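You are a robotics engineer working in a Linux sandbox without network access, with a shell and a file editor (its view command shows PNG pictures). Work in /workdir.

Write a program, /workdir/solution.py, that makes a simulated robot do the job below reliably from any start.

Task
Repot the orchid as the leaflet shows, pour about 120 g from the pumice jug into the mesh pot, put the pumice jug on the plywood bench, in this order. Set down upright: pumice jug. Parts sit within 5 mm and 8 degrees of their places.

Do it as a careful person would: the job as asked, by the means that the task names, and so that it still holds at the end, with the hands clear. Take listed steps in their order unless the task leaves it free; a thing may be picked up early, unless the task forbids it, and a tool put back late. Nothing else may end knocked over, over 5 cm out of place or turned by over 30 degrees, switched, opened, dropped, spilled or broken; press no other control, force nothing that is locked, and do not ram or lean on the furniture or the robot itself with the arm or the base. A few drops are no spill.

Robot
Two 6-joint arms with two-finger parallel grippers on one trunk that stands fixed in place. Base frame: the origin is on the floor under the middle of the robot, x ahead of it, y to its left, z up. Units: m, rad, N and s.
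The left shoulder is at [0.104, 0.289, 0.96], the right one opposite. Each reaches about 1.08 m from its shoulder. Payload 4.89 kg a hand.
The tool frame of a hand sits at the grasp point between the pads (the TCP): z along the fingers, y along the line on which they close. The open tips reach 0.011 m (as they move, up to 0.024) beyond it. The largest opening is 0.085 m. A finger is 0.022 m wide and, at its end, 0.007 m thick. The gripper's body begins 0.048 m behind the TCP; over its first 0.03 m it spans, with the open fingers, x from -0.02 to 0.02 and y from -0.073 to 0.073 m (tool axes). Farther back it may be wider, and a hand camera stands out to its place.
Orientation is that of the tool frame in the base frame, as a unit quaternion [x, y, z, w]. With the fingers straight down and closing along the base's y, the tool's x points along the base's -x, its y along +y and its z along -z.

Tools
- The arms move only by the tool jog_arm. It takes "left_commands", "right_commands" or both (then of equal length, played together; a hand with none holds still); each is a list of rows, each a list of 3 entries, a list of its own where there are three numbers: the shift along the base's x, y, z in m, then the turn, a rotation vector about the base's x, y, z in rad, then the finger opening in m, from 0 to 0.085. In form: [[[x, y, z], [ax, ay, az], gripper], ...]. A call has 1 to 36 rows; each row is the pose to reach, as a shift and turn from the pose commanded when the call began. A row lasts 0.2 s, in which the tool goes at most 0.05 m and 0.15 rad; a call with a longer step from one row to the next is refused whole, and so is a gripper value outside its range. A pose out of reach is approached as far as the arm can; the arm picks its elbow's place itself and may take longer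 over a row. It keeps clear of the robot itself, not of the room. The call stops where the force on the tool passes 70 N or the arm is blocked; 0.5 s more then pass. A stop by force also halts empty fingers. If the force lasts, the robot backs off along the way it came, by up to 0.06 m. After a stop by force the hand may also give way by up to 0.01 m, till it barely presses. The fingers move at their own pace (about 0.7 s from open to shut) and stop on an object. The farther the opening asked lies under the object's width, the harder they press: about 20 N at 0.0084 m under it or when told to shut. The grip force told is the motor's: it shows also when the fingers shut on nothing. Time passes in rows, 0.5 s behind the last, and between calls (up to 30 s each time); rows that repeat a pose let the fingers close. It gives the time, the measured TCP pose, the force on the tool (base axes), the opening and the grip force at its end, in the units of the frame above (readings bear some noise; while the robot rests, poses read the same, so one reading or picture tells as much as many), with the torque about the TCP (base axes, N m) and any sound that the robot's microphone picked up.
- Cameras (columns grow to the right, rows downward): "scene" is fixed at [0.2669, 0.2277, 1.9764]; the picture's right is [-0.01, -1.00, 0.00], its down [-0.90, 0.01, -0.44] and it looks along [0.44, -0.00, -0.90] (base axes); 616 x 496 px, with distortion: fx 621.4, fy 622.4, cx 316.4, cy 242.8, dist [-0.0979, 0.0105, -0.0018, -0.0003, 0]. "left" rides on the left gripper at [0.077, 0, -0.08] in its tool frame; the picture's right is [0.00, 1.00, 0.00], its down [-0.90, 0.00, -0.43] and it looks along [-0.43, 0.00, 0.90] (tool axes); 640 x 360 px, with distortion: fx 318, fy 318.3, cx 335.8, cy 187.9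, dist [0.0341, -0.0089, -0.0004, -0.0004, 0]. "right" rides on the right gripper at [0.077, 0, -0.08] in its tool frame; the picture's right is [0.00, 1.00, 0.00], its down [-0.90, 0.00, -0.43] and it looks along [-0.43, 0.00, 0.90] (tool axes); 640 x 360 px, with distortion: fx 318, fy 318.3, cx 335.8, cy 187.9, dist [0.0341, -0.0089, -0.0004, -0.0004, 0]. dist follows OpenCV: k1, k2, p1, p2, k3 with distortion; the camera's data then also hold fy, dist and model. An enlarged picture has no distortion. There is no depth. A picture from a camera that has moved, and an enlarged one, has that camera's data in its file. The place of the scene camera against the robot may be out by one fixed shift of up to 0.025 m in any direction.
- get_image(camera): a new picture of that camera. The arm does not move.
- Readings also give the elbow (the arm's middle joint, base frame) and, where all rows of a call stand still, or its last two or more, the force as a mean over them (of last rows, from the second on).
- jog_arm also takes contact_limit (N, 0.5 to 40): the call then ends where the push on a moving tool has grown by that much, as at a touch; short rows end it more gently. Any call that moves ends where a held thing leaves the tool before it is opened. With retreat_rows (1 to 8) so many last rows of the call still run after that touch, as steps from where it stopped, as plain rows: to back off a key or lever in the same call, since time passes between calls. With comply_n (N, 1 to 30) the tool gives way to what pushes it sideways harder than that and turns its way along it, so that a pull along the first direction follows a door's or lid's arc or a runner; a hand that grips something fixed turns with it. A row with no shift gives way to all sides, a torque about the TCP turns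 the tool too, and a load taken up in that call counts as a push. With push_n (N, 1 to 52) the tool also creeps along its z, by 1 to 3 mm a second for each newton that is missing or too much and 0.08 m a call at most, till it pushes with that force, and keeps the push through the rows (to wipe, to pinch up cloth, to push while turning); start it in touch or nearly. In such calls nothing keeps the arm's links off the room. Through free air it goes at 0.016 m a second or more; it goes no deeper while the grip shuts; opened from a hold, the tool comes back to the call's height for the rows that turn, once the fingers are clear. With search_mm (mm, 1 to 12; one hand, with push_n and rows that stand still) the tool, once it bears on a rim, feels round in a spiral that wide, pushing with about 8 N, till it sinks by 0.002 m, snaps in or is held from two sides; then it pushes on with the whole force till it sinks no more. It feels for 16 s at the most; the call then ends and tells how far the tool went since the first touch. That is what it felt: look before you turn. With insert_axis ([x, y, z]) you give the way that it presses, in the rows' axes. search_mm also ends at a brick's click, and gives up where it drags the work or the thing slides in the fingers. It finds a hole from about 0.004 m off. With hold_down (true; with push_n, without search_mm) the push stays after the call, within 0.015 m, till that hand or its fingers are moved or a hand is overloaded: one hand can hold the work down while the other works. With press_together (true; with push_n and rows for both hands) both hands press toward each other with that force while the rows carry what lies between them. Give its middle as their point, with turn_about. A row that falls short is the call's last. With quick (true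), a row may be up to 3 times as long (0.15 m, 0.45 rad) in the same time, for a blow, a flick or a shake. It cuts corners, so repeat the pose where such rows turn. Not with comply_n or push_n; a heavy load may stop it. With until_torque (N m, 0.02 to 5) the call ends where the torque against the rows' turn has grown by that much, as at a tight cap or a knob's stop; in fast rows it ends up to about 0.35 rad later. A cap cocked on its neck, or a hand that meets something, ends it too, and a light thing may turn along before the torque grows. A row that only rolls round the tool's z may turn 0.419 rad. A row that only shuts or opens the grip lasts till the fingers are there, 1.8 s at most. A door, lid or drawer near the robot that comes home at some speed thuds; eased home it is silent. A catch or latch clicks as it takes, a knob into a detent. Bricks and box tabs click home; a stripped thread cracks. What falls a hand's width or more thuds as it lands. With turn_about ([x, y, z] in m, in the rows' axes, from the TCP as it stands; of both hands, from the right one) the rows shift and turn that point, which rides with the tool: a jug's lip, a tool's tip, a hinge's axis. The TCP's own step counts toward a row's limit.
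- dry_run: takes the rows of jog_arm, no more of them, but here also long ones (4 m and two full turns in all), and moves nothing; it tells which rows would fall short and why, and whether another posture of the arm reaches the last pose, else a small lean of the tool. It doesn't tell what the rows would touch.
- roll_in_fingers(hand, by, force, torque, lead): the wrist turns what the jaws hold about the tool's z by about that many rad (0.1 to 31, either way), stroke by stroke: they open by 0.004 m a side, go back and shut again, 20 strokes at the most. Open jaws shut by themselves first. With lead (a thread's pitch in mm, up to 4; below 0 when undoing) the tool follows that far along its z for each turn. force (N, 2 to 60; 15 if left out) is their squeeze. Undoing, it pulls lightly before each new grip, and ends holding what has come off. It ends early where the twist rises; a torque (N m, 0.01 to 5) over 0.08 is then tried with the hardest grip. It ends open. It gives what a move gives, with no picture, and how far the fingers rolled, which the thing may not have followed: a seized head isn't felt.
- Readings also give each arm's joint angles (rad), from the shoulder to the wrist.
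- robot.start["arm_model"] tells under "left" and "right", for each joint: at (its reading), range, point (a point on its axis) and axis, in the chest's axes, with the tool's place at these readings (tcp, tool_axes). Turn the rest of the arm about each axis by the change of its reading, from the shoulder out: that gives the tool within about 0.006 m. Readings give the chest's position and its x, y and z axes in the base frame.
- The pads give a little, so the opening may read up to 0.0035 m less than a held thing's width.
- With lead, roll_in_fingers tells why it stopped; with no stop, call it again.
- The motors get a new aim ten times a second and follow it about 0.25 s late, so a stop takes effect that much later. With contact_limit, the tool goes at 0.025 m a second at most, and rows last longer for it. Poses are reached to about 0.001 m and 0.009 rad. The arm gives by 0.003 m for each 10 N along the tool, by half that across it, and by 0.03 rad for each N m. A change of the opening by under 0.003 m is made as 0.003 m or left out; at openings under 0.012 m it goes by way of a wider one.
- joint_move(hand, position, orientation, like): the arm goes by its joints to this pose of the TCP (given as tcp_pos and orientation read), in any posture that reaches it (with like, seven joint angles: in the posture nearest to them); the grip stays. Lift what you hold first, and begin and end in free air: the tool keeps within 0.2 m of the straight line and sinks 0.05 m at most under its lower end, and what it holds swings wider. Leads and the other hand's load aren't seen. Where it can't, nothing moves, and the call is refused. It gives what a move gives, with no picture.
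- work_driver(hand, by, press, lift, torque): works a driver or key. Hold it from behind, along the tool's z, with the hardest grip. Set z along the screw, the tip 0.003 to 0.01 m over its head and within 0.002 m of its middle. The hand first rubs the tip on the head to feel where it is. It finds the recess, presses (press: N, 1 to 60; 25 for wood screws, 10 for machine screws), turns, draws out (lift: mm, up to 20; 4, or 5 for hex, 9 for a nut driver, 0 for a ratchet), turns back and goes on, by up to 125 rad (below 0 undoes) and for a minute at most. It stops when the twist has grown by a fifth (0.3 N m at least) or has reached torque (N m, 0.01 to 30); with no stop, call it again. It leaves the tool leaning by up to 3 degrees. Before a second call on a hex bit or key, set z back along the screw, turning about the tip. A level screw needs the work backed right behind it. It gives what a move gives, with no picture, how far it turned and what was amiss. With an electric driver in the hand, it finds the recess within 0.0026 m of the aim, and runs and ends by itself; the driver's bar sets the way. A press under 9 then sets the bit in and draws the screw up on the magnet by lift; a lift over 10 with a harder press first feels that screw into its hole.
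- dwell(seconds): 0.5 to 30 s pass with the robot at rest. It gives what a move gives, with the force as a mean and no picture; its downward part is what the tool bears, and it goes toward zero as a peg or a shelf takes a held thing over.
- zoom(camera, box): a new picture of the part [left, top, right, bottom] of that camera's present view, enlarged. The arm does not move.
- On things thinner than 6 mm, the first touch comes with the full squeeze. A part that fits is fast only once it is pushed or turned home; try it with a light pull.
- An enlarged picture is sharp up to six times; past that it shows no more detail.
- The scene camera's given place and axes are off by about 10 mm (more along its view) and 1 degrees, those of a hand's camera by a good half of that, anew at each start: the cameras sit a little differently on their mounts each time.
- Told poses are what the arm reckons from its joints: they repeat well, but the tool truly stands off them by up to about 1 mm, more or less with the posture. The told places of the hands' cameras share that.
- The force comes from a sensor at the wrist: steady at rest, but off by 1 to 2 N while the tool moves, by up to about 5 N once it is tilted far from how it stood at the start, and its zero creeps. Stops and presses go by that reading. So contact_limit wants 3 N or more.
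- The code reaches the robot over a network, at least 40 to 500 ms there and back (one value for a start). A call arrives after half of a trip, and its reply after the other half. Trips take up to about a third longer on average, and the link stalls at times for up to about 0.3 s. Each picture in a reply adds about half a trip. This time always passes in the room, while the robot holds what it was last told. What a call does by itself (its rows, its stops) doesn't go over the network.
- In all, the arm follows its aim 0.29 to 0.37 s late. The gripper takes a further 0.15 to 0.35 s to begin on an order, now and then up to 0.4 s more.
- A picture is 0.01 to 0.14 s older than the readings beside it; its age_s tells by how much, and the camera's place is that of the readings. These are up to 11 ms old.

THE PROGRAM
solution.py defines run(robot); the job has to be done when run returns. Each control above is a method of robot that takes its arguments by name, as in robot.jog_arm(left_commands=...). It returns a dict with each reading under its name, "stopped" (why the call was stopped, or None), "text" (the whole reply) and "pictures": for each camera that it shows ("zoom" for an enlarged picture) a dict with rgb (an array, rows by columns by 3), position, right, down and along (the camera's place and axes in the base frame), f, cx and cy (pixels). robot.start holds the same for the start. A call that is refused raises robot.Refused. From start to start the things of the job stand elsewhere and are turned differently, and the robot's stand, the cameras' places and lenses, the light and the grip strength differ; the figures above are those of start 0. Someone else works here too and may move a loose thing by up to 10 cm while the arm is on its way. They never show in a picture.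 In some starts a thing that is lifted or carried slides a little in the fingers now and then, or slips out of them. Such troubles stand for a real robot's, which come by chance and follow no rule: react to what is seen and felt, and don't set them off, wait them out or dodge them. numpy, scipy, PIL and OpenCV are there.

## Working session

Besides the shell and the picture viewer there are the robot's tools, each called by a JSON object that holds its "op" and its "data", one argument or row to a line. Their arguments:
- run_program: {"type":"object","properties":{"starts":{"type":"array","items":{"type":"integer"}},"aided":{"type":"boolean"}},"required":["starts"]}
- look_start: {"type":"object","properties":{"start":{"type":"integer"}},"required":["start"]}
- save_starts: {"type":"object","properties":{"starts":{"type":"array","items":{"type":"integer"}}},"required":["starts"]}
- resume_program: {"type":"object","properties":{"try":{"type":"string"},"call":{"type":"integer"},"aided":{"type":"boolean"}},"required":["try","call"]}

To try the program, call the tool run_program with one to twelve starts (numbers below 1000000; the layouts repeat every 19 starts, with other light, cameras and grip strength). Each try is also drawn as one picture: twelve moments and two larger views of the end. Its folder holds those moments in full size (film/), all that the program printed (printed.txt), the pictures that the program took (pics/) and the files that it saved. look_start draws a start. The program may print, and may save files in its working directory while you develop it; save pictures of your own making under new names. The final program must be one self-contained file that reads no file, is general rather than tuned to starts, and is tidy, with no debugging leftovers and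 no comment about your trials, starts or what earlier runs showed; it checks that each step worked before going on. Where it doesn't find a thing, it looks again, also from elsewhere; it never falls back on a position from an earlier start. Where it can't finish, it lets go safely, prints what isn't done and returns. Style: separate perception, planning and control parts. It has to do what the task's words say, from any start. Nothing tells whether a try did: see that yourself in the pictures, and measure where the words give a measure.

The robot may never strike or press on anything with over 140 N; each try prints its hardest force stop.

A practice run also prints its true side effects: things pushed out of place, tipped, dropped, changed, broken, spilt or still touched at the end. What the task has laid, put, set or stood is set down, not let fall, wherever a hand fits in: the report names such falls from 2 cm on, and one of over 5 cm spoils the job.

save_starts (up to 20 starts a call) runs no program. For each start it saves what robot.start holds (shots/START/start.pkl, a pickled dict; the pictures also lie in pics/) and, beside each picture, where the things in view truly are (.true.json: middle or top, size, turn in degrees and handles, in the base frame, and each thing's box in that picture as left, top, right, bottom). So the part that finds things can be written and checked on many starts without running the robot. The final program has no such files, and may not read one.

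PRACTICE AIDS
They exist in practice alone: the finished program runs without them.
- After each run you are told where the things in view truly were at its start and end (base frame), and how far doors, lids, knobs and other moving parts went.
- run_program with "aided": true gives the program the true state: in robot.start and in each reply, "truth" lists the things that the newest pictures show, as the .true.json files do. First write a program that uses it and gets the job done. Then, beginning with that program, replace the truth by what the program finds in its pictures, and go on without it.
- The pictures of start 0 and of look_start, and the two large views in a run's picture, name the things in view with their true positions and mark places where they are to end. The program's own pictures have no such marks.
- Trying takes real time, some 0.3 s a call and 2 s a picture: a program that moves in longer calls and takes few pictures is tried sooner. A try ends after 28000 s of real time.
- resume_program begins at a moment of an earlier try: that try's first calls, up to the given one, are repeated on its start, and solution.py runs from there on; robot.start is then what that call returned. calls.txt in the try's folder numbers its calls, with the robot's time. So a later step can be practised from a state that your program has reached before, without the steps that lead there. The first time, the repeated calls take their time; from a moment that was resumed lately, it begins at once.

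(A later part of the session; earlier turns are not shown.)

{"op": "run_program", "data": {
  "starts": [152,153,154,155,156,157,158,159,160,161],
  "aided": true
}}

```text
start 152: the program ran to its end; ended at 112 s after 27 calls; force stops 0; side effects: none; picture: runs/044_start152/film.png
truly, at the start (base frame, m): pot riser middle [0.803, 0.106, 0.75], turned -85.0 degrees; mesh pot middle [1.034, -0.022, 0.793], turned -64.0 degrees; air cone middle [0.72, 0.225, 0.764], turned -78.0 degrees; potbound orchid middle [0.818, 0.441, 0.869], turned -89.0 degrees; green cane middle [0.738, 0.449, 0.846], turned -90.0 degrees; water level gauge middle [0.735, 0.401, 0.791], turned -90.0 degrees; yellow name tag middle [0.736, 0.351, 0.791], turned -90.0 degrees; pumice jug middle [0.76, -0.043, 0.803], turned 111.0 degrees; plywood bench top [0.96, -0.079, 0.74], turned -90.0 degrees
truly, at the end (base frame, m): pot riser middle [0.803, 0.106, 0.75], turned -85.0 degrees; mesh pot middle [1.034, -0.022, 0.793], turned -64.0 degrees; air cone middle [0.72, 0.225, 0.764], turned -78.0 degrees; potbound orchid middle [0.818, 0.441, 0.869], turned -89.0 degrees; green cane middle [0.738, 0.449, 0.846], turned -90.0 degrees; water level gauge middle [0.735, 0.401, 0.791], turned -90.0 degrees; yellow name tag middle [0.736, 0.351, 0.791], turned -90.0 degrees; pumice jug middle [0.76, -0.043, 0.803], turned 111.0 degrees; plywood bench top [0.96, -0.079, 0.74], turned -90.0 degrees; glazed cover pot middle [0.88, 0.261, 0.798], turned -90.0 degrees; outgrown clear pot middle [0.818, 0.437, 0.776], turned -89.0 degrees; leaflet middle [1.125, 0.333, 0.873], turned -103.0 degrees; yellow riser middle [0.75, -0.31, 0.792], turned -90.0 degrees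; pressure gauge middle [0.75, -0.362, 0.771], turned -90.0 degrees
Done; about 0 g were poured.

start 153: the program ran to its end; ended at 106 s after 27 calls; force stops 0; side effects: none; picture: runs/044_start153/film.png
truly, at the start (base frame, m): pot riser middle [0.619, 0.126, 0.75], turned -97.0 degrees; mesh pot middle [0.782, 0.061, 0.793], turned 93.0 degrees; air cone middle [0.621, 0.257, 0.764], turned -49.0 degrees; potbound orchid middle [0.742, 0.499, 0.869], turned -90.0 degrees; green cane middle [0.638, 0.448, 0.846], turned -90.0 degrees; water level gauge middle [0.635, 0.401, 0.791], turned -90.0 degrees; yellow name tag middle [0.636, 0.351, 0.791], turned -90.0 degrees; pumice jug middle [0.62, -0.018, 0.803], turned -82.0 degrees; plywood bench top [0.86, -0.079, 0.74], turned -90.0 degrees
truly, at the end (base frame, m): pot riser middle [0.619, 0.126, 0.75], turned -97.0 degrees; mesh pot middle [0.782, 0.061, 0.793], turned 93.0 degrees; air cone middle [0.621, 0.257, 0.764], turned -49.0 degrees; potbound orchid middle [0.742, 0.499, 0.869], turned -90.0 degrees; green cane middle [0.638, 0.448, 0.846], turned -90.0 degrees; water level gauge middle [0.635, 0.401, 0.791], turned -90.0 degrees; yellow name tag middle [0.636, 0.351, 0.791], turned -90.0 degrees; pumice jug middle [0.62, -0.018, 0.803], turned -82.0 degrees; plywood bench top [0.86, -0.079, 0.74], turned -90.0 degrees; glazed cover pot middle [0.78, 0.261, 0.798], turned -90.0 degrees; outgrown clear pot middle [0.742, 0.494, 0.776], turned -90.0 degrees; leaflet middle [1.044, 0.346, 0.873], turned -101.0 degrees; yellow riser middle [0.65, -0.31, 0.792], turned -90.0 degrees; pressure gauge middle [0.65, -0.362, 0.771], turned -90.0 degrees; blue riser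 middle [0.65, -0.258, 0.799], turned -90.0 degrees; green riser middle [0.65, -0.206, 0.807], turned -90.0 degrees
orchid [1.7 8.1 2.3] 0
Done; about 0 g were poured.

start 154: the program ran to its end; ended at 111 s after 27 calls; force stops 0; side effects: none; picture: runs/044_start154/film.png
truly, at the start (base frame, m): pot riser middle [0.613, 0.027, 0.75], turned -88.0 degrees; mesh pot middle [0.849, -0.107, 0.793], turned -166.0 degrees; air cone middle [0.916, 0.288, 0.764], turned 63.0 degrees; potbound orchid middle [0.735, 0.388, 0.869], turned -103.0 degrees; green cane middle [0.638, 0.349, 0.846], turned -90.0 degrees; water level gauge middle [0.635, 0.301, 0.791], turned -90.0 degrees; yellow name tag middle [0.636, 0.251, 0.791], turned -90.0 degrees; pumice jug middle [0.636, -0.101, 0.803], turned 180.0 degrees; plywood bench top [0.86, -0.179, 0.74], turned -90.0 degrees; red riser middle [0.65, -0.254, 0.784], turned -90.0 degrees; green riser middle [0.65, -0.306, 0.807], turned -90.0 degrees
truly, at the end (base frame, m): pot riser middle [0.613, 0.027, 0.75], turned -88.0 degrees; mesh pot middle [0.849, -0.107, 0.793], turned -166.0 degrees; air cone middle [0.916, 0.288, 0.764], turned 63.0 degrees; potbound orchid middle [0.735, 0.388, 0.869], turned -103.0 degrees; green cane middle [0.638, 0.349, 0.846], turned -90.0 degrees; water level gauge middle [0.635, 0.301, 0.791], turned -90.0 degrees; yellow name tag middle [0.636, 0.251, 0.791], turned -90.0 degrees; pumice jug middle [0.636, -0.101, 0.803], turned 180.0 degrees; plywood bench top [0.86, -0.179, 0.74], turned -90.0 degrees; glazed cover pot middle [0.78, 0.161, 0.798], turned -90.0 degrees; outgrown clear pot middle [0.734, 0.384, 0.776], turned -103.0 degrees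; leaflet middle [1.076, 0.173, 0.873], turned -86.0 degrees; green riser middle [0.65, -0.306, 0.807], turned -90.0 degrees; red riser middle [0.65, -0.254, 0.784], turned -90.0 degrees
Done; about 0 g were poured.

start 155: the program ran to its end; ended at 112 s after 26 calls; force stops 0; side effects: none; picture: runs/044_start155/film.png
truly, at the start (base frame, m): pot riser middle [0.538, 0.013, 0.75], turned 180.0 degrees; mesh pot middle [0.756, -0.029, 0.793], turned 69.0 degrees; air cone middle [0.592, 0.475, 0.764], turned -160.0 degrees; potbound orchid middle [0.728, 0.379, 0.869], turned -61.0 degrees; green cane middle [0.588, 0.349, 0.846], turned -90.0 degrees; water level gauge middle [0.585, 0.301, 0.791], turned -90.0 degrees; yellow name tag middle [0.586, 0.251, 0.791], turned -90.0 degrees; pumice jug middle [0.578, -0.152, 0.803], turned 20.0 degrees; plywood bench top [0.81, -0.179, 0.74], turned -90.0 degrees; outgrown clear pot middle [0.73, 0.375, 0.776], turned -61.0 degrees; red riser middle [0.6, -0.254, 0.784], turned -90.0 degrees; green riser middle [0.6, -0.306, 0.807], turned -90.0 degrees
truly, at the end (base frame, m): pot riser middle [0.538, 0.013, 0.75], turned 180.0 degrees; mesh pot middle [0.756, -0.029, 0.793], turned 69.0 degrees; air cone middle [0.592, 0.475, 0.764], turned -160.0 degrees; potbound orchid middle [0.728, 0.379, 0.869], turned -61.0 degrees; green cane middle [0.588, 0.349, 0.846], turned -90.0 degrees; water level gauge middle [0.585, 0.301, 0.791], turned -90.0 degrees; yellow name tag middle [0.586, 0.251, 0.791], turned -90.0 degrees; pumice jug middle [0.578, -0.152, 0.803], turned 20.0 degrees; plywood bench top [0.81, -0.179, 0.74], turned -90.0 degrees; glazed cover pot middle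 [0.73, 0.161, 0.798], turned -90.0 degrees; outgrown clear pot middle [0.73, 0.375, 0.776], turned -61.0 degrees; leaflet middle [1.026, 0.179, 0.873], turned -92.0 degrees; blue riser middle [0.6, -0.358, 0.799], turned -90.0 degrees; yellow riser middle [0.6, -0.41, 0.792], turned -90.0 degrees; green riser middle [0.6, -0.306, 0.807], turned -90.0 degrees; pressure gauge middle [0.6, -0.462, 0.771], turned -90.0 degrees
Done; about 0 g were poured.

start 156: the program ran to its end; ended at 109 s after 27 calls; force stops 0; side effects: none; picture: runs/044_start156/film.png
truly, at the start (base frame, m): pot riser middle [0.561, 0.068, 0.75], turned 163.0 degrees; mesh pot middle [0.761, 0.061, 0.793], turned -107.0 degrees; air cone middle [0.599, 0.194, 0.764], turned -157.0 degrees; potbound orchid middle [0.767, 0.494, 0.869], turned -96.0 degrees; green cane middle [0.588, 0.449, 0.846], turned -90.0 degrees; water level gauge middle [0.585, 0.401, 0.791], turned -90.0 degrees; yellow name tag middle [0.586, 0.351, 0.791], turned -90.0 degrees; pumice jug middle [0.575, -0.068, 0.803], turned 173.0 degrees; plywood bench top [0.81, -0.079, 0.74], turned -90.0 degrees; green riser middle [0.6, -0.206, 0.807], turned -90.0 degrees; red riser middle [0.6, -0.154, 0.784], turned -90.0 degrees; blue riser middle [0.6, -0.258, 0.799], turned -90.0 degrees; glazed cover pot middle [0.73, 0.261, 0.798], turned -90.0 degrees; yellow riser middle [0.6, -0.31, 0.792], turned -90.0 degrees; pressure gauge middle [0.6, -0.362, 0.771], turned -90.0 degrees; yellow mist nozzle middle [0.73, -0.144, 0.755], turned -90.0 degrees
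truly, at the end (base frame, m): pot riser middle [0.561, 0.068, 0.75], turned 163.0 degrees; mesh pot middle [0.761, 0.061, 0.793], turned -107.0 degrees; air cone middle [0.599, 0.194, 0.764], turned -157.0 degrees; potbound orchid middle [0.767, 0.494, 0.869], turned -96.0 degrees; green cane middle [0.588, 0.449, 0.846], turned -90.0 degrees; water level gauge middle [0.585, 0.401, 0.791], turned -90.0 degrees; yellow name tag middle [0.586, 0.351, 0.791], turned -90.0 degrees; pumice jug middle [0.575, -0.068, 0.803], turned 173.0 degrees; plywood bench top [0.81, -0.079, 0.74], turned -90.0 degrees; glazed cover pot middle [0.73, 0.261, 0.798], turned -90.0 degrees; outgrown clear pot middle [0.766, 0.49, 0.776], turned -96.0 degrees; leaflet middle [0.973, 0.24, 0.873], turned -94.0 degrees; yellow riser middle [0.6, -0.31, 0.792], turned -90.0 degrees; pressure gauge middle [0.6, -0.362, 0.771], turned -90.0 degrees; blue riser middle [0.6, -0.258, 0.799], turned -90.0 degrees; green riser middle [0.6, -0.206, 0.807], turned -90.0 degrees
Done; about 0 g were poured.

start 157: the program did not end by itself; ended at 38 s after 13 calls; force stops 0; side effects: none; picture: runs/044_start157/film.png
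truly, at the start (base frame, m): pot riser middle [0.55, -0.034, 0.75], turned 100.0 degrees; mesh pot middle [0.784, -0.007, 0.793], turned -177.0 degrees; air cone middle [0.647, 0.148, 0.764], turned -56.0 degrees; potbound orchid middle [0.736, 0.34, 0.869], turned -72.0 degrees; green cane middle [0.638, 0.349, 0.846], turned -90.0 degrees; water level gauge middle [0.635, 0.301, 0.791], turned -90.0 degrees; yellow name tag middle [0.636, 0.251, 0.791], turned -90.0 degrees; pumice jug middle [0.735, -0.147, 0.803], turned 6.0 degrees; plywood bench top [0.86, -0.179, 0.74], turned -90.0 degrees
truly, at the end (base frame, m): pot riser middle [0.55, -0.034, 0.75], turned 100.0 degrees; mesh pot middle [0.784, -0.007, 0.793], turned -177.0 degrees; air cone middle [0.647, 0.148, 0.764], turned -56.0 degrees; potbound orchid middle [0.736, 0.34, 0.869], turned -72.0 degrees; green cane middle [0.638, 0.349, 0.846], turned -90.0 degrees; water level gauge middle [0.635, 0.301, 0.791], turned -90.0 degrees; yellow name tag middle [0.636, 0.251, 0.791], turned -90.0 degrees; pumice jug middle [0.735, -0.147, 0.803], turned 6.0 degrees; plywood bench top [0.86, -0.179, 0.74], turned -90.0 degrees; blue riser middle [0.65, -0.358, 0.799], turned -90.0 degrees; yellow riser middle [0.65, -0.41, 0.792], turned -90.0 degrees; green riser middle [0.65, -0.306, 0.807], turned -90.0 degrees; pressure gauge middle [0.65, -0.462, 0.771], turned -90.0 degrees; red riser middle [0.65, -0.254, 0.784], turned -90.0 degrees

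start 158: the program ran to its end; ended at 109 s after 27 calls; force stops 0; side effects: none; picture: runs/044_start158/film.png
truly, at the start (base frame, m): pot riser middle [0.664, 0.198, 0.75], turned 101.0 degrees; mesh pot middle [0.931, -0.049, 0.793], turned -73.0 degrees; air cone middle [0.701, 0.414, 0.764], turned -64.0 degrees; potbound orchid middle [0.902, 0.394, 0.869], turned -125.0 degrees; green cane middle [0.738, 0.349, 0.846], turned -90.0 degrees; water level gauge middle [0.735, 0.301, 0.791], turned -90.0 degrees; yellow name tag middle [0.736, 0.251, 0.791], turned -90.0 degrees; pumice jug middle [0.769, -0.057, 0.803], turned -123.0 degrees; plywood bench top [0.96, -0.179, 0.74], turned -90.0 degrees
truly, at the end (base frame, m): pot riser middle [0.664, 0.198, 0.75], turned 101.0 degrees; mesh pot middle [0.931, -0.049, 0.793], turned -73.0 degrees; air cone middle [0.701, 0.414, 0.764], turned -64.0 degrees; potbound orchid middle [0.902, 0.394, 0.869], turned -125.0 degrees; green cane middle [0.738, 0.349, 0.846], turned -90.0 degrees; water level gauge middle [0.735, 0.301, 0.791], turned -90.0 degrees; yellow name tag middle [0.736, 0.251, 0.791], turned -90.0 degrees; pumice jug middle [0.769, -0.057, 0.803], turned -123.0 degrees; plywood bench top [0.96, -0.179, 0.74], turned -90.0 degrees; glazed cover pot middle [0.88, 0.161, 0.798], turned -90.0 degrees; outgrown clear pot middle [0.9, 0.391, 0.776], turned -125.0 degrees; leaflet middle [1.128, 0.135, 0.873], turned -91.0 degrees; green riser middle [0.75, -0.306, 0.807], turned -90.0 degrees
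Done; about 0 g were poured.

start 159: the program ran to its end; ended at 106 s after 26 calls; force stops 0; side effects: none; picture: runs/044_start159/film.png
truly, at the start (base frame, m): pot riser middle [0.528, 0.074, 0.75], turned -95.0 degrees; mesh pot middle [0.685, -0.109, 0.793], turned -75.0 degrees; air cone middle [0.626, 0.027, 0.764], turned -89.0 degrees; potbound orchid middle [0.733, 0.372, 0.869], turned -122.0 degrees; green cane middle [0.538, 0.349, 0.846], turned -90.0 degrees; water level gauge middle [0.535, 0.301, 0.791], turned -90.0 degrees; yellow name tag middle [0.536, 0.251, 0.791], turned -90.0 degrees; pumice jug middle [0.454, -0.132, 0.803], turned -119.0 degrees; plywood bench top [0.76, -0.179, 0.74], turned -90.0 degrees; green riser middle [0.55, -0.306, 0.807], turned -90.0 degrees; red riser middle [0.55, -0.254, 0.784], turned -90.0 degrees; blue riser middle [0.55, -0.358, 0.799], turned -90.0 degrees; yellow mist nozzle middle [0.68, -0.244, 0.755], turned -90.0 degrees; yellow riser middle [0.55, -0.41, 0.792], turned -90.0 degrees
truly, at the end (base frame, m): pot riser middle [0.528, 0.074, 0.75], turned -95.0 degrees; mesh pot middle [0.685, -0.109, 0.793], turned -75.0 degrees; air cone middle [0.626, 0.027, 0.764], turned -89.0 degrees; potbound orchid middle [0.733, 0.372, 0.869], turned -122.0 degrees; green cane middle [0.538, 0.349, 0.846], turned -90.0 degrees; water level gauge middle [0.535, 0.301, 0.791], turned -90.0 degrees; yellow name tag middle [0.536, 0.251, 0.791], turned -90.0 degrees; pumice jug middle [0.454, -0.132, 0.803], turned -119.0 degrees; plywood bench top [0.76, -0.179, 0.74], turned -90.0 degrees; glazed cover pot middle [0.68, 0.161, 0.798], turned -90.0 degrees; outgrown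 clear pot middle [0.731, 0.368, 0.776], turned -122.0 degrees; leaflet middle [0.977, 0.078, 0.873], turned -94.0 degrees; blue riser middle [0.55, -0.358, 0.799], turned -90.0 degrees; yellow riser middle [0.55, -0.41, 0.792], turned -90.0 degrees; green riser middle [0.55, -0.306, 0.807], turned -90.0 degrees; pressure gauge middle [0.55, -0.462, 0.771], turned -90.0 degrees
pumice jug [-2.  -1.8 -0.3] 153
Done; about 0 g were poured.

start 160: the program ran to its end; ended at 109 s after 26 calls; force stops 0; side effects: none; picture: runs/044_start160/film.png
truly, at the start (base frame, m): pot riser middle [0.501, 0.01, 0.75], turned -35.0 degrees; mesh pot middle [0.708, -0.066, 0.793], turned 175.0 degrees; air cone middle [0.483, 0.226, 0.764], turned -15.0 degrees; potbound orchid middle [0.763, 0.454, 0.869], turned -80.0 degrees; green cane middle [0.538, 0.398, 0.846], turned -90.0 degrees; water level gauge middle [0.535, 0.351, 0.791], turned -90.0 degrees; yellow name tag middle [0.536, 0.301, 0.791], turned -90.0 degrees; pumice jug middle [0.694, 0.069, 0.803], turned -1.0 degrees; plywood bench top [0.76, -0.129, 0.74], turned -90.0 degrees; glazed cover pot middle [0.68, 0.211, 0.798], turned -90.0 degrees; green riser middle [0.55, -0.256, 0.807], turned -90.0 degrees; red riser middle [0.55, -0.204, 0.784], turned -90.0 degrees; outgrown clear pot middle [0.764, 0.45, 0.776], turned -80.0 degrees
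truly, at the end (base frame, m): pot riser middle [0.501, 0.01, 0.75], turned -35.0 degrees; mesh pot middle [0.708, -0.066, 0.793], turned 175.0 degrees; air cone middle [0.483, 0.226, 0.764], turned -15.0 degrees; potbound orchid middle [0.763, 0.454, 0.869], turned -80.0 degrees; green cane middle [0.538, 0.398, 0.846], turned -90.0 degrees; water level gauge middle [0.535, 0.351, 0.791], turned -90.0 degrees; yellow name tag middle [0.536, 0.301, 0.791], turned -90.0 degrees; pumice jug middle [0.694, 0.069, 0.803], turned -1.0 degrees; plywood bench top [0.76, -0.129, 0.74], turned -90.0 degrees; glazed cover pot middle [0.68, 0.211, 0.798], turned -90.0 degrees; outgrown clear pot middle [0.764, 0.45, 0.776], turned -80.0 degrees; leaflet middle [0.963, 0.161, 0.873], turned -82.0 degrees; yellow riser middle [0.55, -0.36, 0.792], turned -90.0 degrees; blue riser middle [0.55, -0.308, 0.799], turned -90.0 degrees; pressure gauge middle [0.55, -0.412, 0.771], turned -90.0 degrees; green riser middle [0.55, -0.256, 0.807], turned -90.0 degrees
Done; about 0 g were poured.

start 161: the program ran to its end; ended at 106 s after 26 calls; force stops 0; side effects: none; picture: runs/044_start161/film.png
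truly, at the start (base frame, m): pot riser middle [0.504, 0.096, 0.75], turned -126.0 degrees; mesh pot middle [0.7, -0.133, 0.793], turned 71.0 degrees; air cone middle [0.461, 0.234, 0.764], turned 88.0 degrees; potbound orchid middle [0.724, 0.372, 0.869], turned -97.0 degrees; green cane middle [0.538, 0.348, 0.846], turned -90.0 degrees; water level gauge middle [0.535, 0.301, 0.791], turned -90.0 degrees; yellow name tag middle [0.536, 0.251, 0.791], turned -90.0 degrees; pumice jug middle [0.511, -0.156, 0.803], turned 167.0 degrees; plywood bench top [0.76, -0.179, 0.74], turned -90.0 degrees; green riser middle [0.55, -0.306, 0.807], turned -90.0 degrees; red riser middle [0.55, -0.254, 0.784], turned -90.0 degrees; blue riser middle [0.55, -0.358, 0.799], turned -90.0 degrees; yellow riser middle [0.55, -0.41, 0.792], turned -90.0 degrees; yellow mist nozzle middle [0.68, -0.244, 0.755], turned -90.0 degrees; green mist nozzle middle [0.68, -0.299, 0.755], turned -90.0 degrees; red mist nozzle middle [0.74, -0.244, 0.755], turned -90.0 degrees
truly, at the end (base frame, m): pot riser middle [0.504, 0.096, 0.75], turned -126.0 degrees; mesh pot middle [0.7, -0.133, 0.793], turned 71.0 degrees; air cone middle [0.461, 0.234, 0.764], turned 88.0 degrees; potbound orchid middle [0.724, 0.372, 0.869], turned -97.0 degrees; green cane middle [0.538, 0.348, 0.846], turned -90.0 degrees; water level gauge middle [0.535, 0.301, 0.791], turned -90.0 degrees; yellow name tag middle [0.536, 0.251, 0.791], turned -90.0 degrees; pumice jug middle [0.511, -0.156, 0.803], turned 167.0 degrees; plywood bench top [0.76, -0.179, 0.74], turned -90.0 degrees; glazed cover pot middle [0.68, 0.161, 0.798], turned -90.0 degrees; outgrown clear pot middle [0.724, 0.368, 0.776],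 turned -97.0 degrees; leaflet middle [0.937, 0.067, 0.873], turned -78.0 degrees; blue riser middle [0.55, -0.358, 0.799], turned -90.0 degrees; yellow riser middle [0.55, -0.41, 0.792], turned -90.0 degrees; green riser middle [0.55, -0.306, 0.807], turned -90.0 degrees; red riser middle [0.55, -0.254, 0.784], turned -90.0 degrees
orchid [ 6.1 14.9  3.7] 0
pumice jug [-0.4 -4.5 -0.5] -117
Done; about 0 g were poured.
```

{"op": "run_program", "data": {
  "starts": [162,163,164,165,166,167,168,169,170],
  "aided": true
}}

```text
start 162: the program crashed; ended at 5 s after 1 calls; force stops 0; side effects: none; picture: runs/045_start162/film.png
truly, at the start (base frame, m): pot riser middle [0.616, 0.078, 0.75], turned -89.0 degrees; mesh pot middle [0.823, 0.034, 0.793], turned 90.0 degrees; air cone middle [0.548, 0.403, 0.764], turned -74.0 degrees; potbound orchid middle [0.716, 0.42, 0.869], turned -73.0 degrees; green cane middle [0.638, 0.399, 0.846], turned -90.0 degrees; water level gauge middle [0.635, 0.351, 0.791], turned -90.0 degrees; yellow name tag middle [0.636, 0.301, 0.791], turned -90.0 degrees; pumice jug middle [0.627, -0.059, 0.803], turned 73.0 degrees; plywood bench top [0.86, -0.129, 0.74], turned -90.0 degrees; green riser middle [0.65, -0.256, 0.807], turned -90.0 degrees; red riser middle [0.65, -0.204, 0.784], turned -90.0 degrees; blue riser middle [0.65, -0.308, 0.799], turned -90.0 degrees; outgrown clear pot middle [0.717, 0.416, 0.776], turned -73.0 degrees; yellow riser middle [0.65, -0.36, 0.792], turned -90.0 degrees
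truly, at the end (base frame, m): pot riser middle [0.616, 0.078, 0.75], turned -89.0 degrees; mesh pot middle [0.823, 0.034, 0.793], turned 90.0 degrees; air cone middle [0.548, 0.403, 0.764], turned -74.0 degrees; potbound orchid middle [0.716, 0.42, 0.869], turned -73.0 degrees; green cane middle [0.638, 0.399, 0.846], turned -90.0 degrees; water level gauge middle [0.635, 0.351, 0.791], turned -90.0 degrees; yellow name tag middle [0.636, 0.301, 0.791], turned -90.0 degrees; pumice jug middle [0.627, -0.059, 0.803], turned 73.0 degrees; plywood bench top [0.86, -0.129, 0.74], turned -90.0 degrees; yellow riser middle [0.65, -0.36, 0.792], turned -90.0 degrees; blue riser middle [0.65, -0.308, 0.799], turned -90.0 degrees; pressure gauge middle [0.65, -0.412, 0.771], turned -90.0 degrees; green riser middle [0.65, -0.256, 0.807], turned -90.0 degrees; outgrown clear pot middle [0.717, 0.416, 0.776], turned -73.0 degrees; nozzle strainer middle [0.65, -0.489, 0.759], turned -90.0 degrees
Traceback (most recent call last):
  File "solution.py", line 1680, in run
    _run(_Spy(robot))
    ~~~~^^^^^^^^^^^^^
  File "solution.py", line 1581, in run
    undone = job.run()
  File "solution.py", line 1683, in _only
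    j.watcher.follow([WATCHING]); j.bench.survey(); j.pouring.align_watcher()
                                  ~~~~~~~~~~~~~~^^
  File "solution.py", line 1599, in new
    r=old(*a,**k); after(r,*a,**k); return r
  File "solution.py", line 1260, in survey
    camera, views = self.arm.camera, self.overview()
                                     ~~~~~~~~~~~~~^^
  File "solution.py", line 1599, in new
    r=old(*a,**k); after(r,*a,**k); return r
  File "solution.py", line 1225, in overview
    self.reach([pose])
    ~~~~~~~~~~^^^^^^^^
  File "solution.py", line 1220, in reach
    raise Failed("the hand has no way to go")
<run_path>.Failed: the hand has no way to go

start 163: the program ran to its end; ended at 119 s after 27 calls; force stops 0; side effects: none; picture: runs/045_start163/film.png
truly, at the start (base frame, m): pot riser middle [0.649, -0.006, 0.75], turned 52.0 degrees; mesh pot middle [0.802, 0.0, 0.793], turned -4.0 degrees; air cone middle [0.617, 0.156, 0.764], turned 55.0 degrees; potbound orchid middle [0.736, 0.392, 0.869], turned -122.0 degrees; green cane middle [0.638, 0.348, 0.846], turned -90.0 degrees; water level gauge middle [0.635, 0.301, 0.791], turned -90.0 degrees; yellow name tag middle [0.636, 0.251, 0.791], turned -90.0 degrees; pumice jug middle [0.618, -0.142, 0.803], turned 177.0 degrees; plywood bench top [0.86, -0.179, 0.74], turned -90.0 degrees; outgrown clear pot middle [0.734, 0.388, 0.776], turned -122.0 degrees; glazed cover pot middle [0.78, 0.161, 0.798], turned -90.0 degrees; green riser middle [0.65, -0.306, 0.807], turned -90.0 degrees; red riser middle [0.65, -0.254, 0.784], turned -90.0 degrees; blue riser middle [0.65, -0.358, 0.799], turned -90.0 degrees
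truly, at the end (base frame, m): pot riser middle [0.649, -0.006, 0.75], turned 52.0 degrees; mesh pot middle [0.802, 0.0, 0.793], turned -4.0 degrees; air cone middle [0.617, 0.156, 0.764], turned 55.0 degrees; potbound orchid middle [0.736, 0.392, 0.869], turned -122.0 degrees; green cane middle [0.638, 0.348, 0.846], turned -90.0 degrees; water level gauge middle [0.635, 0.301, 0.791], turned -90.0 degrees; yellow name tag middle [0.636, 0.251, 0.791], turned -90.0 degrees; pumice jug middle [0.618, -0.142, 0.803], turned 177.0 degrees; plywood bench top [0.86, -0.179, 0.74], turned -90.0 degrees; glazed cover pot middle [0.78, 0.161, 0.798], turned -90.0 degrees; outgrown clear pot middle [0.734, 0.388, 0.776], turned -122.0 degrees; leaflet middle [1.006, 0.09, 0.873], turned -83.0 degrees; blue riser middle [0.65, -0.358, 0.799], turned -90.0 degrees; green riser middle [0.65, -0.306, 0.807], turned -90.0 degrees; red riser middle [0.65, -0.254, 0.784], turned -90.0 degrees
Done; about 0 g were poured.

start 164: the program ran to its end; ended at 113 s after 27 calls; force stops 0; side effects: none; picture: runs/045_start164/film.png
truly, at the start (base frame, m): pot riser middle [0.701, 0.029, 0.75], turned -34.0 degrees; mesh pot middle [0.856, -0.013, 0.793], turned -172.0 degrees; air cone middle [0.791, 0.28, 0.764], turned 96.0 degrees; potbound orchid middle [0.964, 0.358, 0.869], turned -88.0 degrees; green cane middle [0.738, 0.349, 0.846], turned -90.0 degrees; water level gauge middle [0.735, 0.301, 0.791], turned -90.0 degrees; yellow name tag middle [0.736, 0.251, 0.791], turned -90.0 degrees; pumice jug middle [0.722, -0.144, 0.803], turned -85.0 degrees; plywood bench top [0.96, -0.179, 0.74], turned -90.0 degrees; green riser middle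 [0.75, -0.306, 0.807], turned -90.0 degrees; red riser middle [0.75, -0.254, 0.784], turned -90.0 degrees; blue riser middle [0.75, -0.358, 0.799], turned -90.0 degrees
truly, at the end (base frame, m): pot riser middle [0.701, 0.029, 0.75], turned -34.0 degrees; mesh pot middle [0.856, -0.013, 0.793], turned -172.0 degrees; air cone middle [0.791, 0.28, 0.764], turned 96.0 degrees; potbound orchid middle [0.964, 0.358, 0.869], turned -88.0 degrees; green cane middle [0.738, 0.349, 0.846], turned -90.0 degrees; water level gauge middle [0.735, 0.301, 0.791], turned -90.0 degrees; yellow name tag middle [0.736, 0.251, 0.791], turned -90.0 degrees; pumice jug middle [0.722, -0.144, 0.803], turned -85.0 degrees; plywood bench top [0.96, -0.179, 0.74], turned -90.0 degrees; glazed cover pot middle [0.88, 0.161, 0.798], turned -90.0 degrees; outgrown clear pot middle [0.964, 0.354, 0.776], turned -88.0 degrees; leaflet middle [1.168, 0.042, 0.873], turned -83.0 degrees; blue riser middle [0.75, -0.358, 0.799], turned -90.0 degrees; yellow riser middle [0.75, -0.41, 0.792], turned -90.0 degrees; green riser middle [0.75, -0.306, 0.807], turned -90.0 degrees; pressure gauge middle [0.75, -0.462, 0.771], turned -90.0 degrees
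Done; about 0 g were poured.

start 165: the program ran to its end; ended at 111 s after 27 calls; force stops 0; side effects: none; picture: runs/045_start165/film.png
truly, at the start (base frame, m): pot riser middle [0.585, 0.079, 0.75], turned -85.0 degrees; mesh pot middle [0.805, -0.102, 0.793], turned 19.0 degrees; air cone middle [0.659, 0.185, 0.764], turned -51.0 degrees; potbound orchid middle [0.836, 0.354, 0.869], turned -75.0 degrees; green cane middle [0.638, 0.348, 0.846], turned -90.0 degrees; water level gauge middle [0.635, 0.301, 0.791], turned -90.0 degrees; yellow name tag middle [0.636, 0.251, 0.791], turned -90.0 degrees; pumice jug middle [0.617, -0.147, 0.803], turned -13.0 degrees; plywood bench top [0.86, -0.179, 0.74], turned -90.0 degrees; green riser middle [0.65, -0.306, 0.807], turned -90.0 degrees; red riser middle [0.65, -0.254, 0.784], turned -90.0 degrees; blue riser middle [0.65, -0.358, 0.799], turned -90.0 degrees
truly, at the end (base frame, m): pot riser middle [0.585, 0.079, 0.75], turned -85.0 degrees; mesh pot middle [0.805, -0.102, 0.793], turned 19.0 degrees; air cone middle [0.659, 0.185, 0.764], turned -51.0 degrees; potbound orchid middle [0.836, 0.354, 0.869], turned -75.0 degrees; green cane middle [0.638, 0.348, 0.846], turned -90.0 degrees; water level gauge middle [0.635, 0.301, 0.791], turned -90.0 degrees; yellow name tag middle [0.636, 0.251, 0.791], turned -90.0 degrees; pumice jug middle [0.617, -0.147, 0.803], turned -13.0 degrees; plywood bench top [0.86, -0.179, 0.74], turned -90.0 degrees; glazed cover pot middle [0.78, 0.161, 0.798], turned -90.0 degrees; outgrown clear pot middle [0.837, 0.35, 0.776], turned -75.0 degrees; leaflet middle [1.034, 0.174, 0.873], turned -83.0 degrees; blue riser middle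 [0.65, -0.358, 0.799], turned -90.0 degrees; yellow riser middle [0.65, -0.41, 0.792], turned -90.0 degrees; green riser middle [0.65, -0.306, 0.807], turned -90.0 degrees; pressure gauge middle [0.65, -0.462, 0.771], turned -90.0 degrees
Done; about 0 g were poured.

start 166: the program ran to its end; ended at 116 s after 27 calls; force stops 0; side effects: none; picture: runs/045_start166/film.png
truly, at the start (base frame, m): pot riser middle [0.668, 0.067, 0.75], turned -65.0 degrees; mesh pot middle [0.88, 0.016, 0.793], turned -90.0 degrees; air cone middle [0.666, 0.181, 0.764], turned 46.0 degrees; potbound orchid middle [0.846, 0.405, 0.869], turned -87.0 degrees; green cane middle [0.688, 0.398, 0.846], turned -90.0 degrees; water level gauge middle [0.685, 0.351, 0.791], turned -90.0 degrees; yellow name tag middle [0.686, 0.301, 0.791], turned -90.0 degrees; pumice jug middle [0.688, -0.08, 0.803], turned 88.0 degrees; plywood bench top [0.91, -0.129, 0.74], turned -90.0 degrees; glazed cover pot middle [0.83, 0.211, 0.798], turned -90.0 degrees; outgrown clear pot middle [0.846, 0.401, 0.776], turned -87.0 degrees; green riser middle [0.7, -0.256, 0.807], turned -90.0 degrees; red riser middle [0.7, -0.204, 0.784], turned -90.0 degrees; blue riser middle [0.7, -0.308, 0.799], turned -90.0 degrees
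truly, at the end (base frame, m): pot riser middle [0.668, 0.067, 0.75], turned -65.0 degrees; mesh pot middle [0.88, 0.016, 0.793], turned -90.0 degrees; air cone middle [0.666, 0.181, 0.764], turned 46.0 degrees; potbound orchid middle [0.846, 0.405, 0.869], turned -87.0 degrees; green cane middle [0.688, 0.398, 0.846], turned -90.0 degrees; water level gauge middle [0.685, 0.351, 0.791], turned -90.0 degrees; yellow name tag middle [0.686, 0.301, 0.791], turned -90.0 degrees; pumice jug middle [0.688, -0.08, 0.803], turned 88.0 degrees; plywood bench top [0.91, -0.129, 0.74], turned -90.0 degrees; glazed cover pot middle [0.83, 0.211, 0.798], turned -90.0 degrees; outgrown clear pot middle [0.846, 0.401, 0.776], turned -87.0 degrees; leaflet middle [1.07, 0.202, 0.873], turned -86.0 degrees; yellow riser middle [0.7, -0.36, 0.792], turned -90.0 degrees; blue riser middle [0.7, -0.308, 0.799], turned -90.0 degrees; pressure gauge middle [0.7, -0.412, 0.771], turned -90.0 degrees; green riser middle [0.7, -0.256, 0.807], turned -90.0 degrees
Done; about 0 g were poured.

start 167: the program ran to its end; ended at 112 s after 27 calls; force stops 0; side effects: none; picture: runs/045_start167/film.png
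truly, at the start (base frame, m): pot riser middle [0.677, 0.228, 0.75], turned -95.0 degrees; mesh pot middle [0.846, 0.064, 0.793], turned 105.0 degrees; air cone middle [0.741, 0.429, 0.764], turned 47.0 degrees; potbound orchid middle [0.834, 0.5, 0.869], turned -99.0 degrees; green cane middle [0.688, 0.449, 0.846], turned -90.0 degrees; water level gauge middle [0.685, 0.401, 0.791], turned -90.0 degrees; yellow name tag middle [0.686, 0.351, 0.791], turned -90.0 degrees; pumice jug middle [0.676, -0.045, 0.803], turned -150.0 degrees; plywood bench top [0.91, -0.079, 0.74], turned -90.0 degrees; green riser middle [0.7, -0.206, 0.807], turned -90.0 degrees
truly, at the end (base frame, m): pot riser middle [0.677, 0.228, 0.75], turned -95.0 degrees; mesh pot middle [0.846, 0.064, 0.793], turned 105.0 degrees; air cone middle [0.741, 0.429, 0.764], turned 47.0 degrees; potbound orchid middle [0.834, 0.5, 0.869], turned -99.0 degrees; green cane middle [0.688, 0.449, 0.846], turned -90.0 degrees; water level gauge middle [0.685, 0.401, 0.791], turned -90.0 degrees; yellow name tag middle [0.686, 0.351, 0.791], turned -90.0 degrees; pumice jug middle [0.676, -0.045, 0.803], turned -150.0 degrees; plywood bench top [0.91, -0.079, 0.74], turned -90.0 degrees; glazed cover pot middle [0.83, 0.261, 0.798], turned -90.0 degrees; outgrown clear pot middle [0.833, 0.496, 0.776], turned -99.0 degrees; leaflet middle [1.104, 0.299, 0.873], turned -92.0 degrees; yellow riser middle [0.7, -0.31, 0.792], turned -90.0 degrees; pressure gauge middle [0.7, -0.362, 0.771], turned -90.0 degrees; blue riser middle [0.7, -0.258, 0.799], turned -90.0 degrees; nozzle strainer middle [0.7, -0.439, 0.759], turned -90.0 degrees
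Done; about 0 g were poured.

start 168: the program ran to its end; ended at 114 s after 27 calls; force stops 0; side effects: none; picture: runs/045_start168/film.png
truly, at the start (base frame, m): pot riser middle [0.596, 0.01, 0.75], turned -8.0 degrees; mesh pot middle [0.764, -0.059, 0.793], turned 92.0 degrees; air cone middle [0.559, 0.143, 0.764], turned 42.0 degrees; potbound orchid middle [0.73, 0.391, 0.869], turned -119.0 degrees; green cane middle [0.588, 0.349, 0.846], turned -90.0 degrees; water level gauge middle [0.585, 0.301, 0.791], turned -90.0 degrees; yellow name tag middle [0.586, 0.251, 0.791], turned -90.0 degrees; pumice jug middle [0.57, -0.152, 0.803], turned -130.0 degrees; plywood bench top [0.81, -0.179, 0.74], turned -90.0 degrees; green riser middle [0.6, -0.306, 0.807], turned -90.0 degrees; red riser middle [0.6, -0.254, 0.784], turned -90.0 degrees; outgrown clear pot middle [0.728, 0.388, 0.776], turned -119.0 degrees; blue riser middle [0.6, -0.358, 0.799], turned -90.0 degrees
truly, at the end (base frame, m): pot riser middle [0.596, 0.01, 0.75], turned -8.0 degrees; mesh pot middle [0.764, -0.059, 0.793], turned 92.0 degrees; air cone middle [0.559, 0.143, 0.764], turned 42.0 degrees; potbound orchid middle [0.73, 0.391, 0.869], turned -119.0 degrees; green cane middle [0.588, 0.349, 0.846], turned -90.0 degrees; water level gauge middle [0.585, 0.301, 0.791], turned -90.0 degrees; yellow name tag middle [0.586, 0.251, 0.791], turned -90.0 degrees; pumice jug middle [0.57, -0.152, 0.803], turned -130.0 degrees; plywood bench top [0.81, -0.179, 0.74], turned -90.0 degrees; glazed cover pot middle [0.73, 0.161, 0.798], turned -90.0 degrees; outgrown clear pot middle [0.728, 0.388, 0.776], turned -119.0 degrees; leaflet middle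 [0.992, 0.237, 0.873], turned -94.0 degrees; blue riser middle [0.6, -0.358, 0.799], turned -90.0 degrees; yellow riser middle [0.6, -0.41, 0.792], turned -90.0 degrees; green riser middle [0.6, -0.306, 0.807], turned -90.0 degrees; pressure gauge middle [0.6, -0.462, 0.771], turned -90.0 degrees
Done; about 0 g were poured.

start 169: the program ran to its end; ended at 125 s after 27 calls; force stops 0; side effects: none; picture: runs/045_start169/film.png
truly, at the start (base frame, m): pot riser middle [0.572, 0.082, 0.75], turned -126.0 degrees; mesh pot middle [0.885, -0.053, 0.793], turned 168.0 degrees; air cone middle [0.747, -0.11, 0.764], turned 18.0 degrees; potbound orchid middle [0.703, 0.374, 0.869], turned -112.0 degrees; green cane middle [0.588, 0.349, 0.846], turned -90.0 degrees; water level gauge middle [0.585, 0.301, 0.791], turned -90.0 degrees; yellow name tag middle [0.586, 0.251, 0.791], turned -90.0 degrees; pumice jug middle [0.565, -0.144, 0.803], turned 31.0 degrees; plywood bench top [0.81, -0.179, 0.74], turned -90.0 degrees; glazed cover pot middle [0.73, 0.161, 0.798], turned -90.0 degrees; outgrown clear pot middle [0.701, 0.37, 0.776], turned -112.0 degrees; green riser middle [0.6, -0.306, 0.807], turned -90.0 degrees; red riser middle [0.6, -0.254, 0.784], turned -90.0 degrees
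truly, at the end (base frame, m): pot riser middle [0.572, 0.082, 0.75], turned -126.0 degrees; mesh pot middle [0.885, -0.053, 0.793], turned 168.0 degrees; air cone middle [0.747, -0.11, 0.764], turned 18.0 degrees; potbound orchid middle [0.703, 0.374, 0.869], turned -112.0 degrees; green cane middle [0.588, 0.349, 0.846], turned -90.0 degrees; water level gauge middle [0.585, 0.301, 0.791], turned -90.0 degrees; yellow name tag middle [0.586, 0.251, 0.791], turned -90.0 degrees; pumice jug middle [0.565, -0.144, 0.803], turned 31.0 degrees; plywood bench top [0.81, -0.179, 0.74], turned -90.0 degrees; glazed cover pot middle [0.73, 0.161, 0.798], turned -90.0 degrees; outgrown clear pot middle [0.701, 0.37, 0.776], turned -112.0 degrees; leaflet middle [0.989, 0.253, 0.873], turned -93.0 degrees; blue riser middle [0.6, -0.358, 0.799], turned -90.0 degrees; yellow riser middle [0.6, -0.41, 0.792], turned -90.0 degrees; green riser middle [0.6, -0.306, 0.807], turned -90.0 degrees; red riser middle [0.6, -0.254, 0.784], turned -90.0 degrees
Done; about 0 g were poured.

start 170: the program ran to its end; ended at 112 s after 27 calls; force stops 0; side effects: none; picture: runs/045_start170/film.png
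truly, at the start (base frame, m): pot riser middle [0.719, 0.075, 0.75], turned -176.0 degrees; mesh pot middle [0.958, -0.054, 0.793], turned -156.0 degrees; air cone middle [0.659, 0.375, 0.764], turned -28.0 degrees; potbound orchid middle [0.83, 0.377, 0.869], turned -71.0 degrees; green cane middle [0.738, 0.349, 0.846], turned -90.0 degrees; water level gauge middle [0.735, 0.301, 0.791], turned -90.0 degrees; yellow name tag middle [0.736, 0.251, 0.791], turned -90.0 degrees; pumice jug middle [0.779, -0.056, 0.803], turned 88.0 degrees; plywood bench top [0.96, -0.179, 0.74], turned -90.0 degrees; green riser middle [0.75, -0.306, 0.807], turned -90.0 degrees; red riser middle [0.75, -0.254, 0.784], turned -90.0 degrees; blue riser middle [0.75, -0.358, 0.799], turned -90.0 degrees
truly, at the end (base frame, m): pot riser middle [0.719, 0.075, 0.75], turned -176.0 degrees; mesh pot middle [0.958, -0.054, 0.793], turned -156.0 degrees; air cone middle [0.659, 0.375, 0.764], turned -28.0 degrees; potbound orchid middle [0.83, 0.377, 0.869], turned -71.0 degrees; green cane middle [0.738, 0.349, 0.846], turned -90.0 degrees; water level gauge middle [0.735, 0.301, 0.791], turned -90.0 degrees; yellow name tag middle [0.736, 0.251, 0.791], turned -90.0 degrees; pumice jug middle [0.779, -0.056, 0.803], turned 88.0 degrees; plywood bench top [0.96, -0.179, 0.74], turned -90.0 degrees; glazed cover pot middle [0.88, 0.161, 0.798], turned -90.0 degrees; outgrown clear pot middle [0.831, 0.373, 0.776], turned -71.0 degrees; leaflet middle [1.174, 0.119, 0.873], turned -88.0 degrees; blue riser middle [0.75, -0.358, 0.799], turned -90.0 degrees; yellow riser middle [0.75, -0.41, 0.792], turned -90.0 degrees; green riser middle [0.75, -0.306, 0.807], turned -90.0 degrees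; pressure gauge middle [0.75, -0.462, 0.771], turned -90.0 degrees
pumice jug [-0.6 -1.5  0.3] -12
Done; about 0 g were poured.
```

```bash
cd /workdir; ls -la runs/044_start157; cat runs/044_start157/{printed.txt,log.txt}; tail -3 runs/044_start157/calls.txt | cut -c1-300; echo; cat runs/045_start162/calls.txt | cut -c1-400; free -m; cat /sys/fs/cgroup/memory.max /sys/fs/cgroup/memory.events /sys/fs/cgroup/memory.peak 2>/dev/null; df -h /workdir | tail -1; du -sh runs
```

```text
total 3316
drwxr-xr-x   4 agent agent    4096 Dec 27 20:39 .
drwxr-xr-x 128 agent agent    4096 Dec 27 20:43 ..
-rw-r--r--   1 agent agent     236 Jan  1  1970 calls.txt
-rw-r--r--   1 agent agent 2031189 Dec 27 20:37 d001_survey_all.pkl
drwxr-xr-x   2 agent agent    4096 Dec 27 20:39 film
-rw-r--r--   1 agent agent 1253065 Jan  1  1970 film.png
-rw-r--r--   1 agent agent     269 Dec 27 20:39 log.txt
drwxr-xr-x   2 agent agent    4096 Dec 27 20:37 pics
-rw-r--r--   1 agent agent       0 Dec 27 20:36 printed.txt
-rw-r--r--   1 agent agent   85450 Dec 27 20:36 solution.py
   38 search cover pot [784.7 160.1 740.7] yaw 0.0 tilt 0.0 su 0.34
   38 search riser [549.2 -35.8 728.2] yaw 40.4 tilt 0.0 su 0.44
   38 search mesh pot [784.2 -10.5 729.0] yaw -85.9 tilt 0.0 su 0.49
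   38 search orchid [735.3 336.8 738.3] yaw -71.8 tilt 0.6 su 0.47
11 34.2 s get_image
12 38.2 s jog_arm
13 38.3 s get_image

1 5.3 s jog_arm
               total        used        free      shared  buff/cache   available
Mem:            3984         365        3351          13         491        3618
Swap:              0           0           0
/dev/vda        252G  5.0G   77G   7% /
3.5G	runs
```

{"op": "save_starts", "data": {
  "starts": [162]
}}

```text
shots/162: start.pkl, pics/000_scene.true.json, pics/000_right.true.json, pics/000_left.true.json
```

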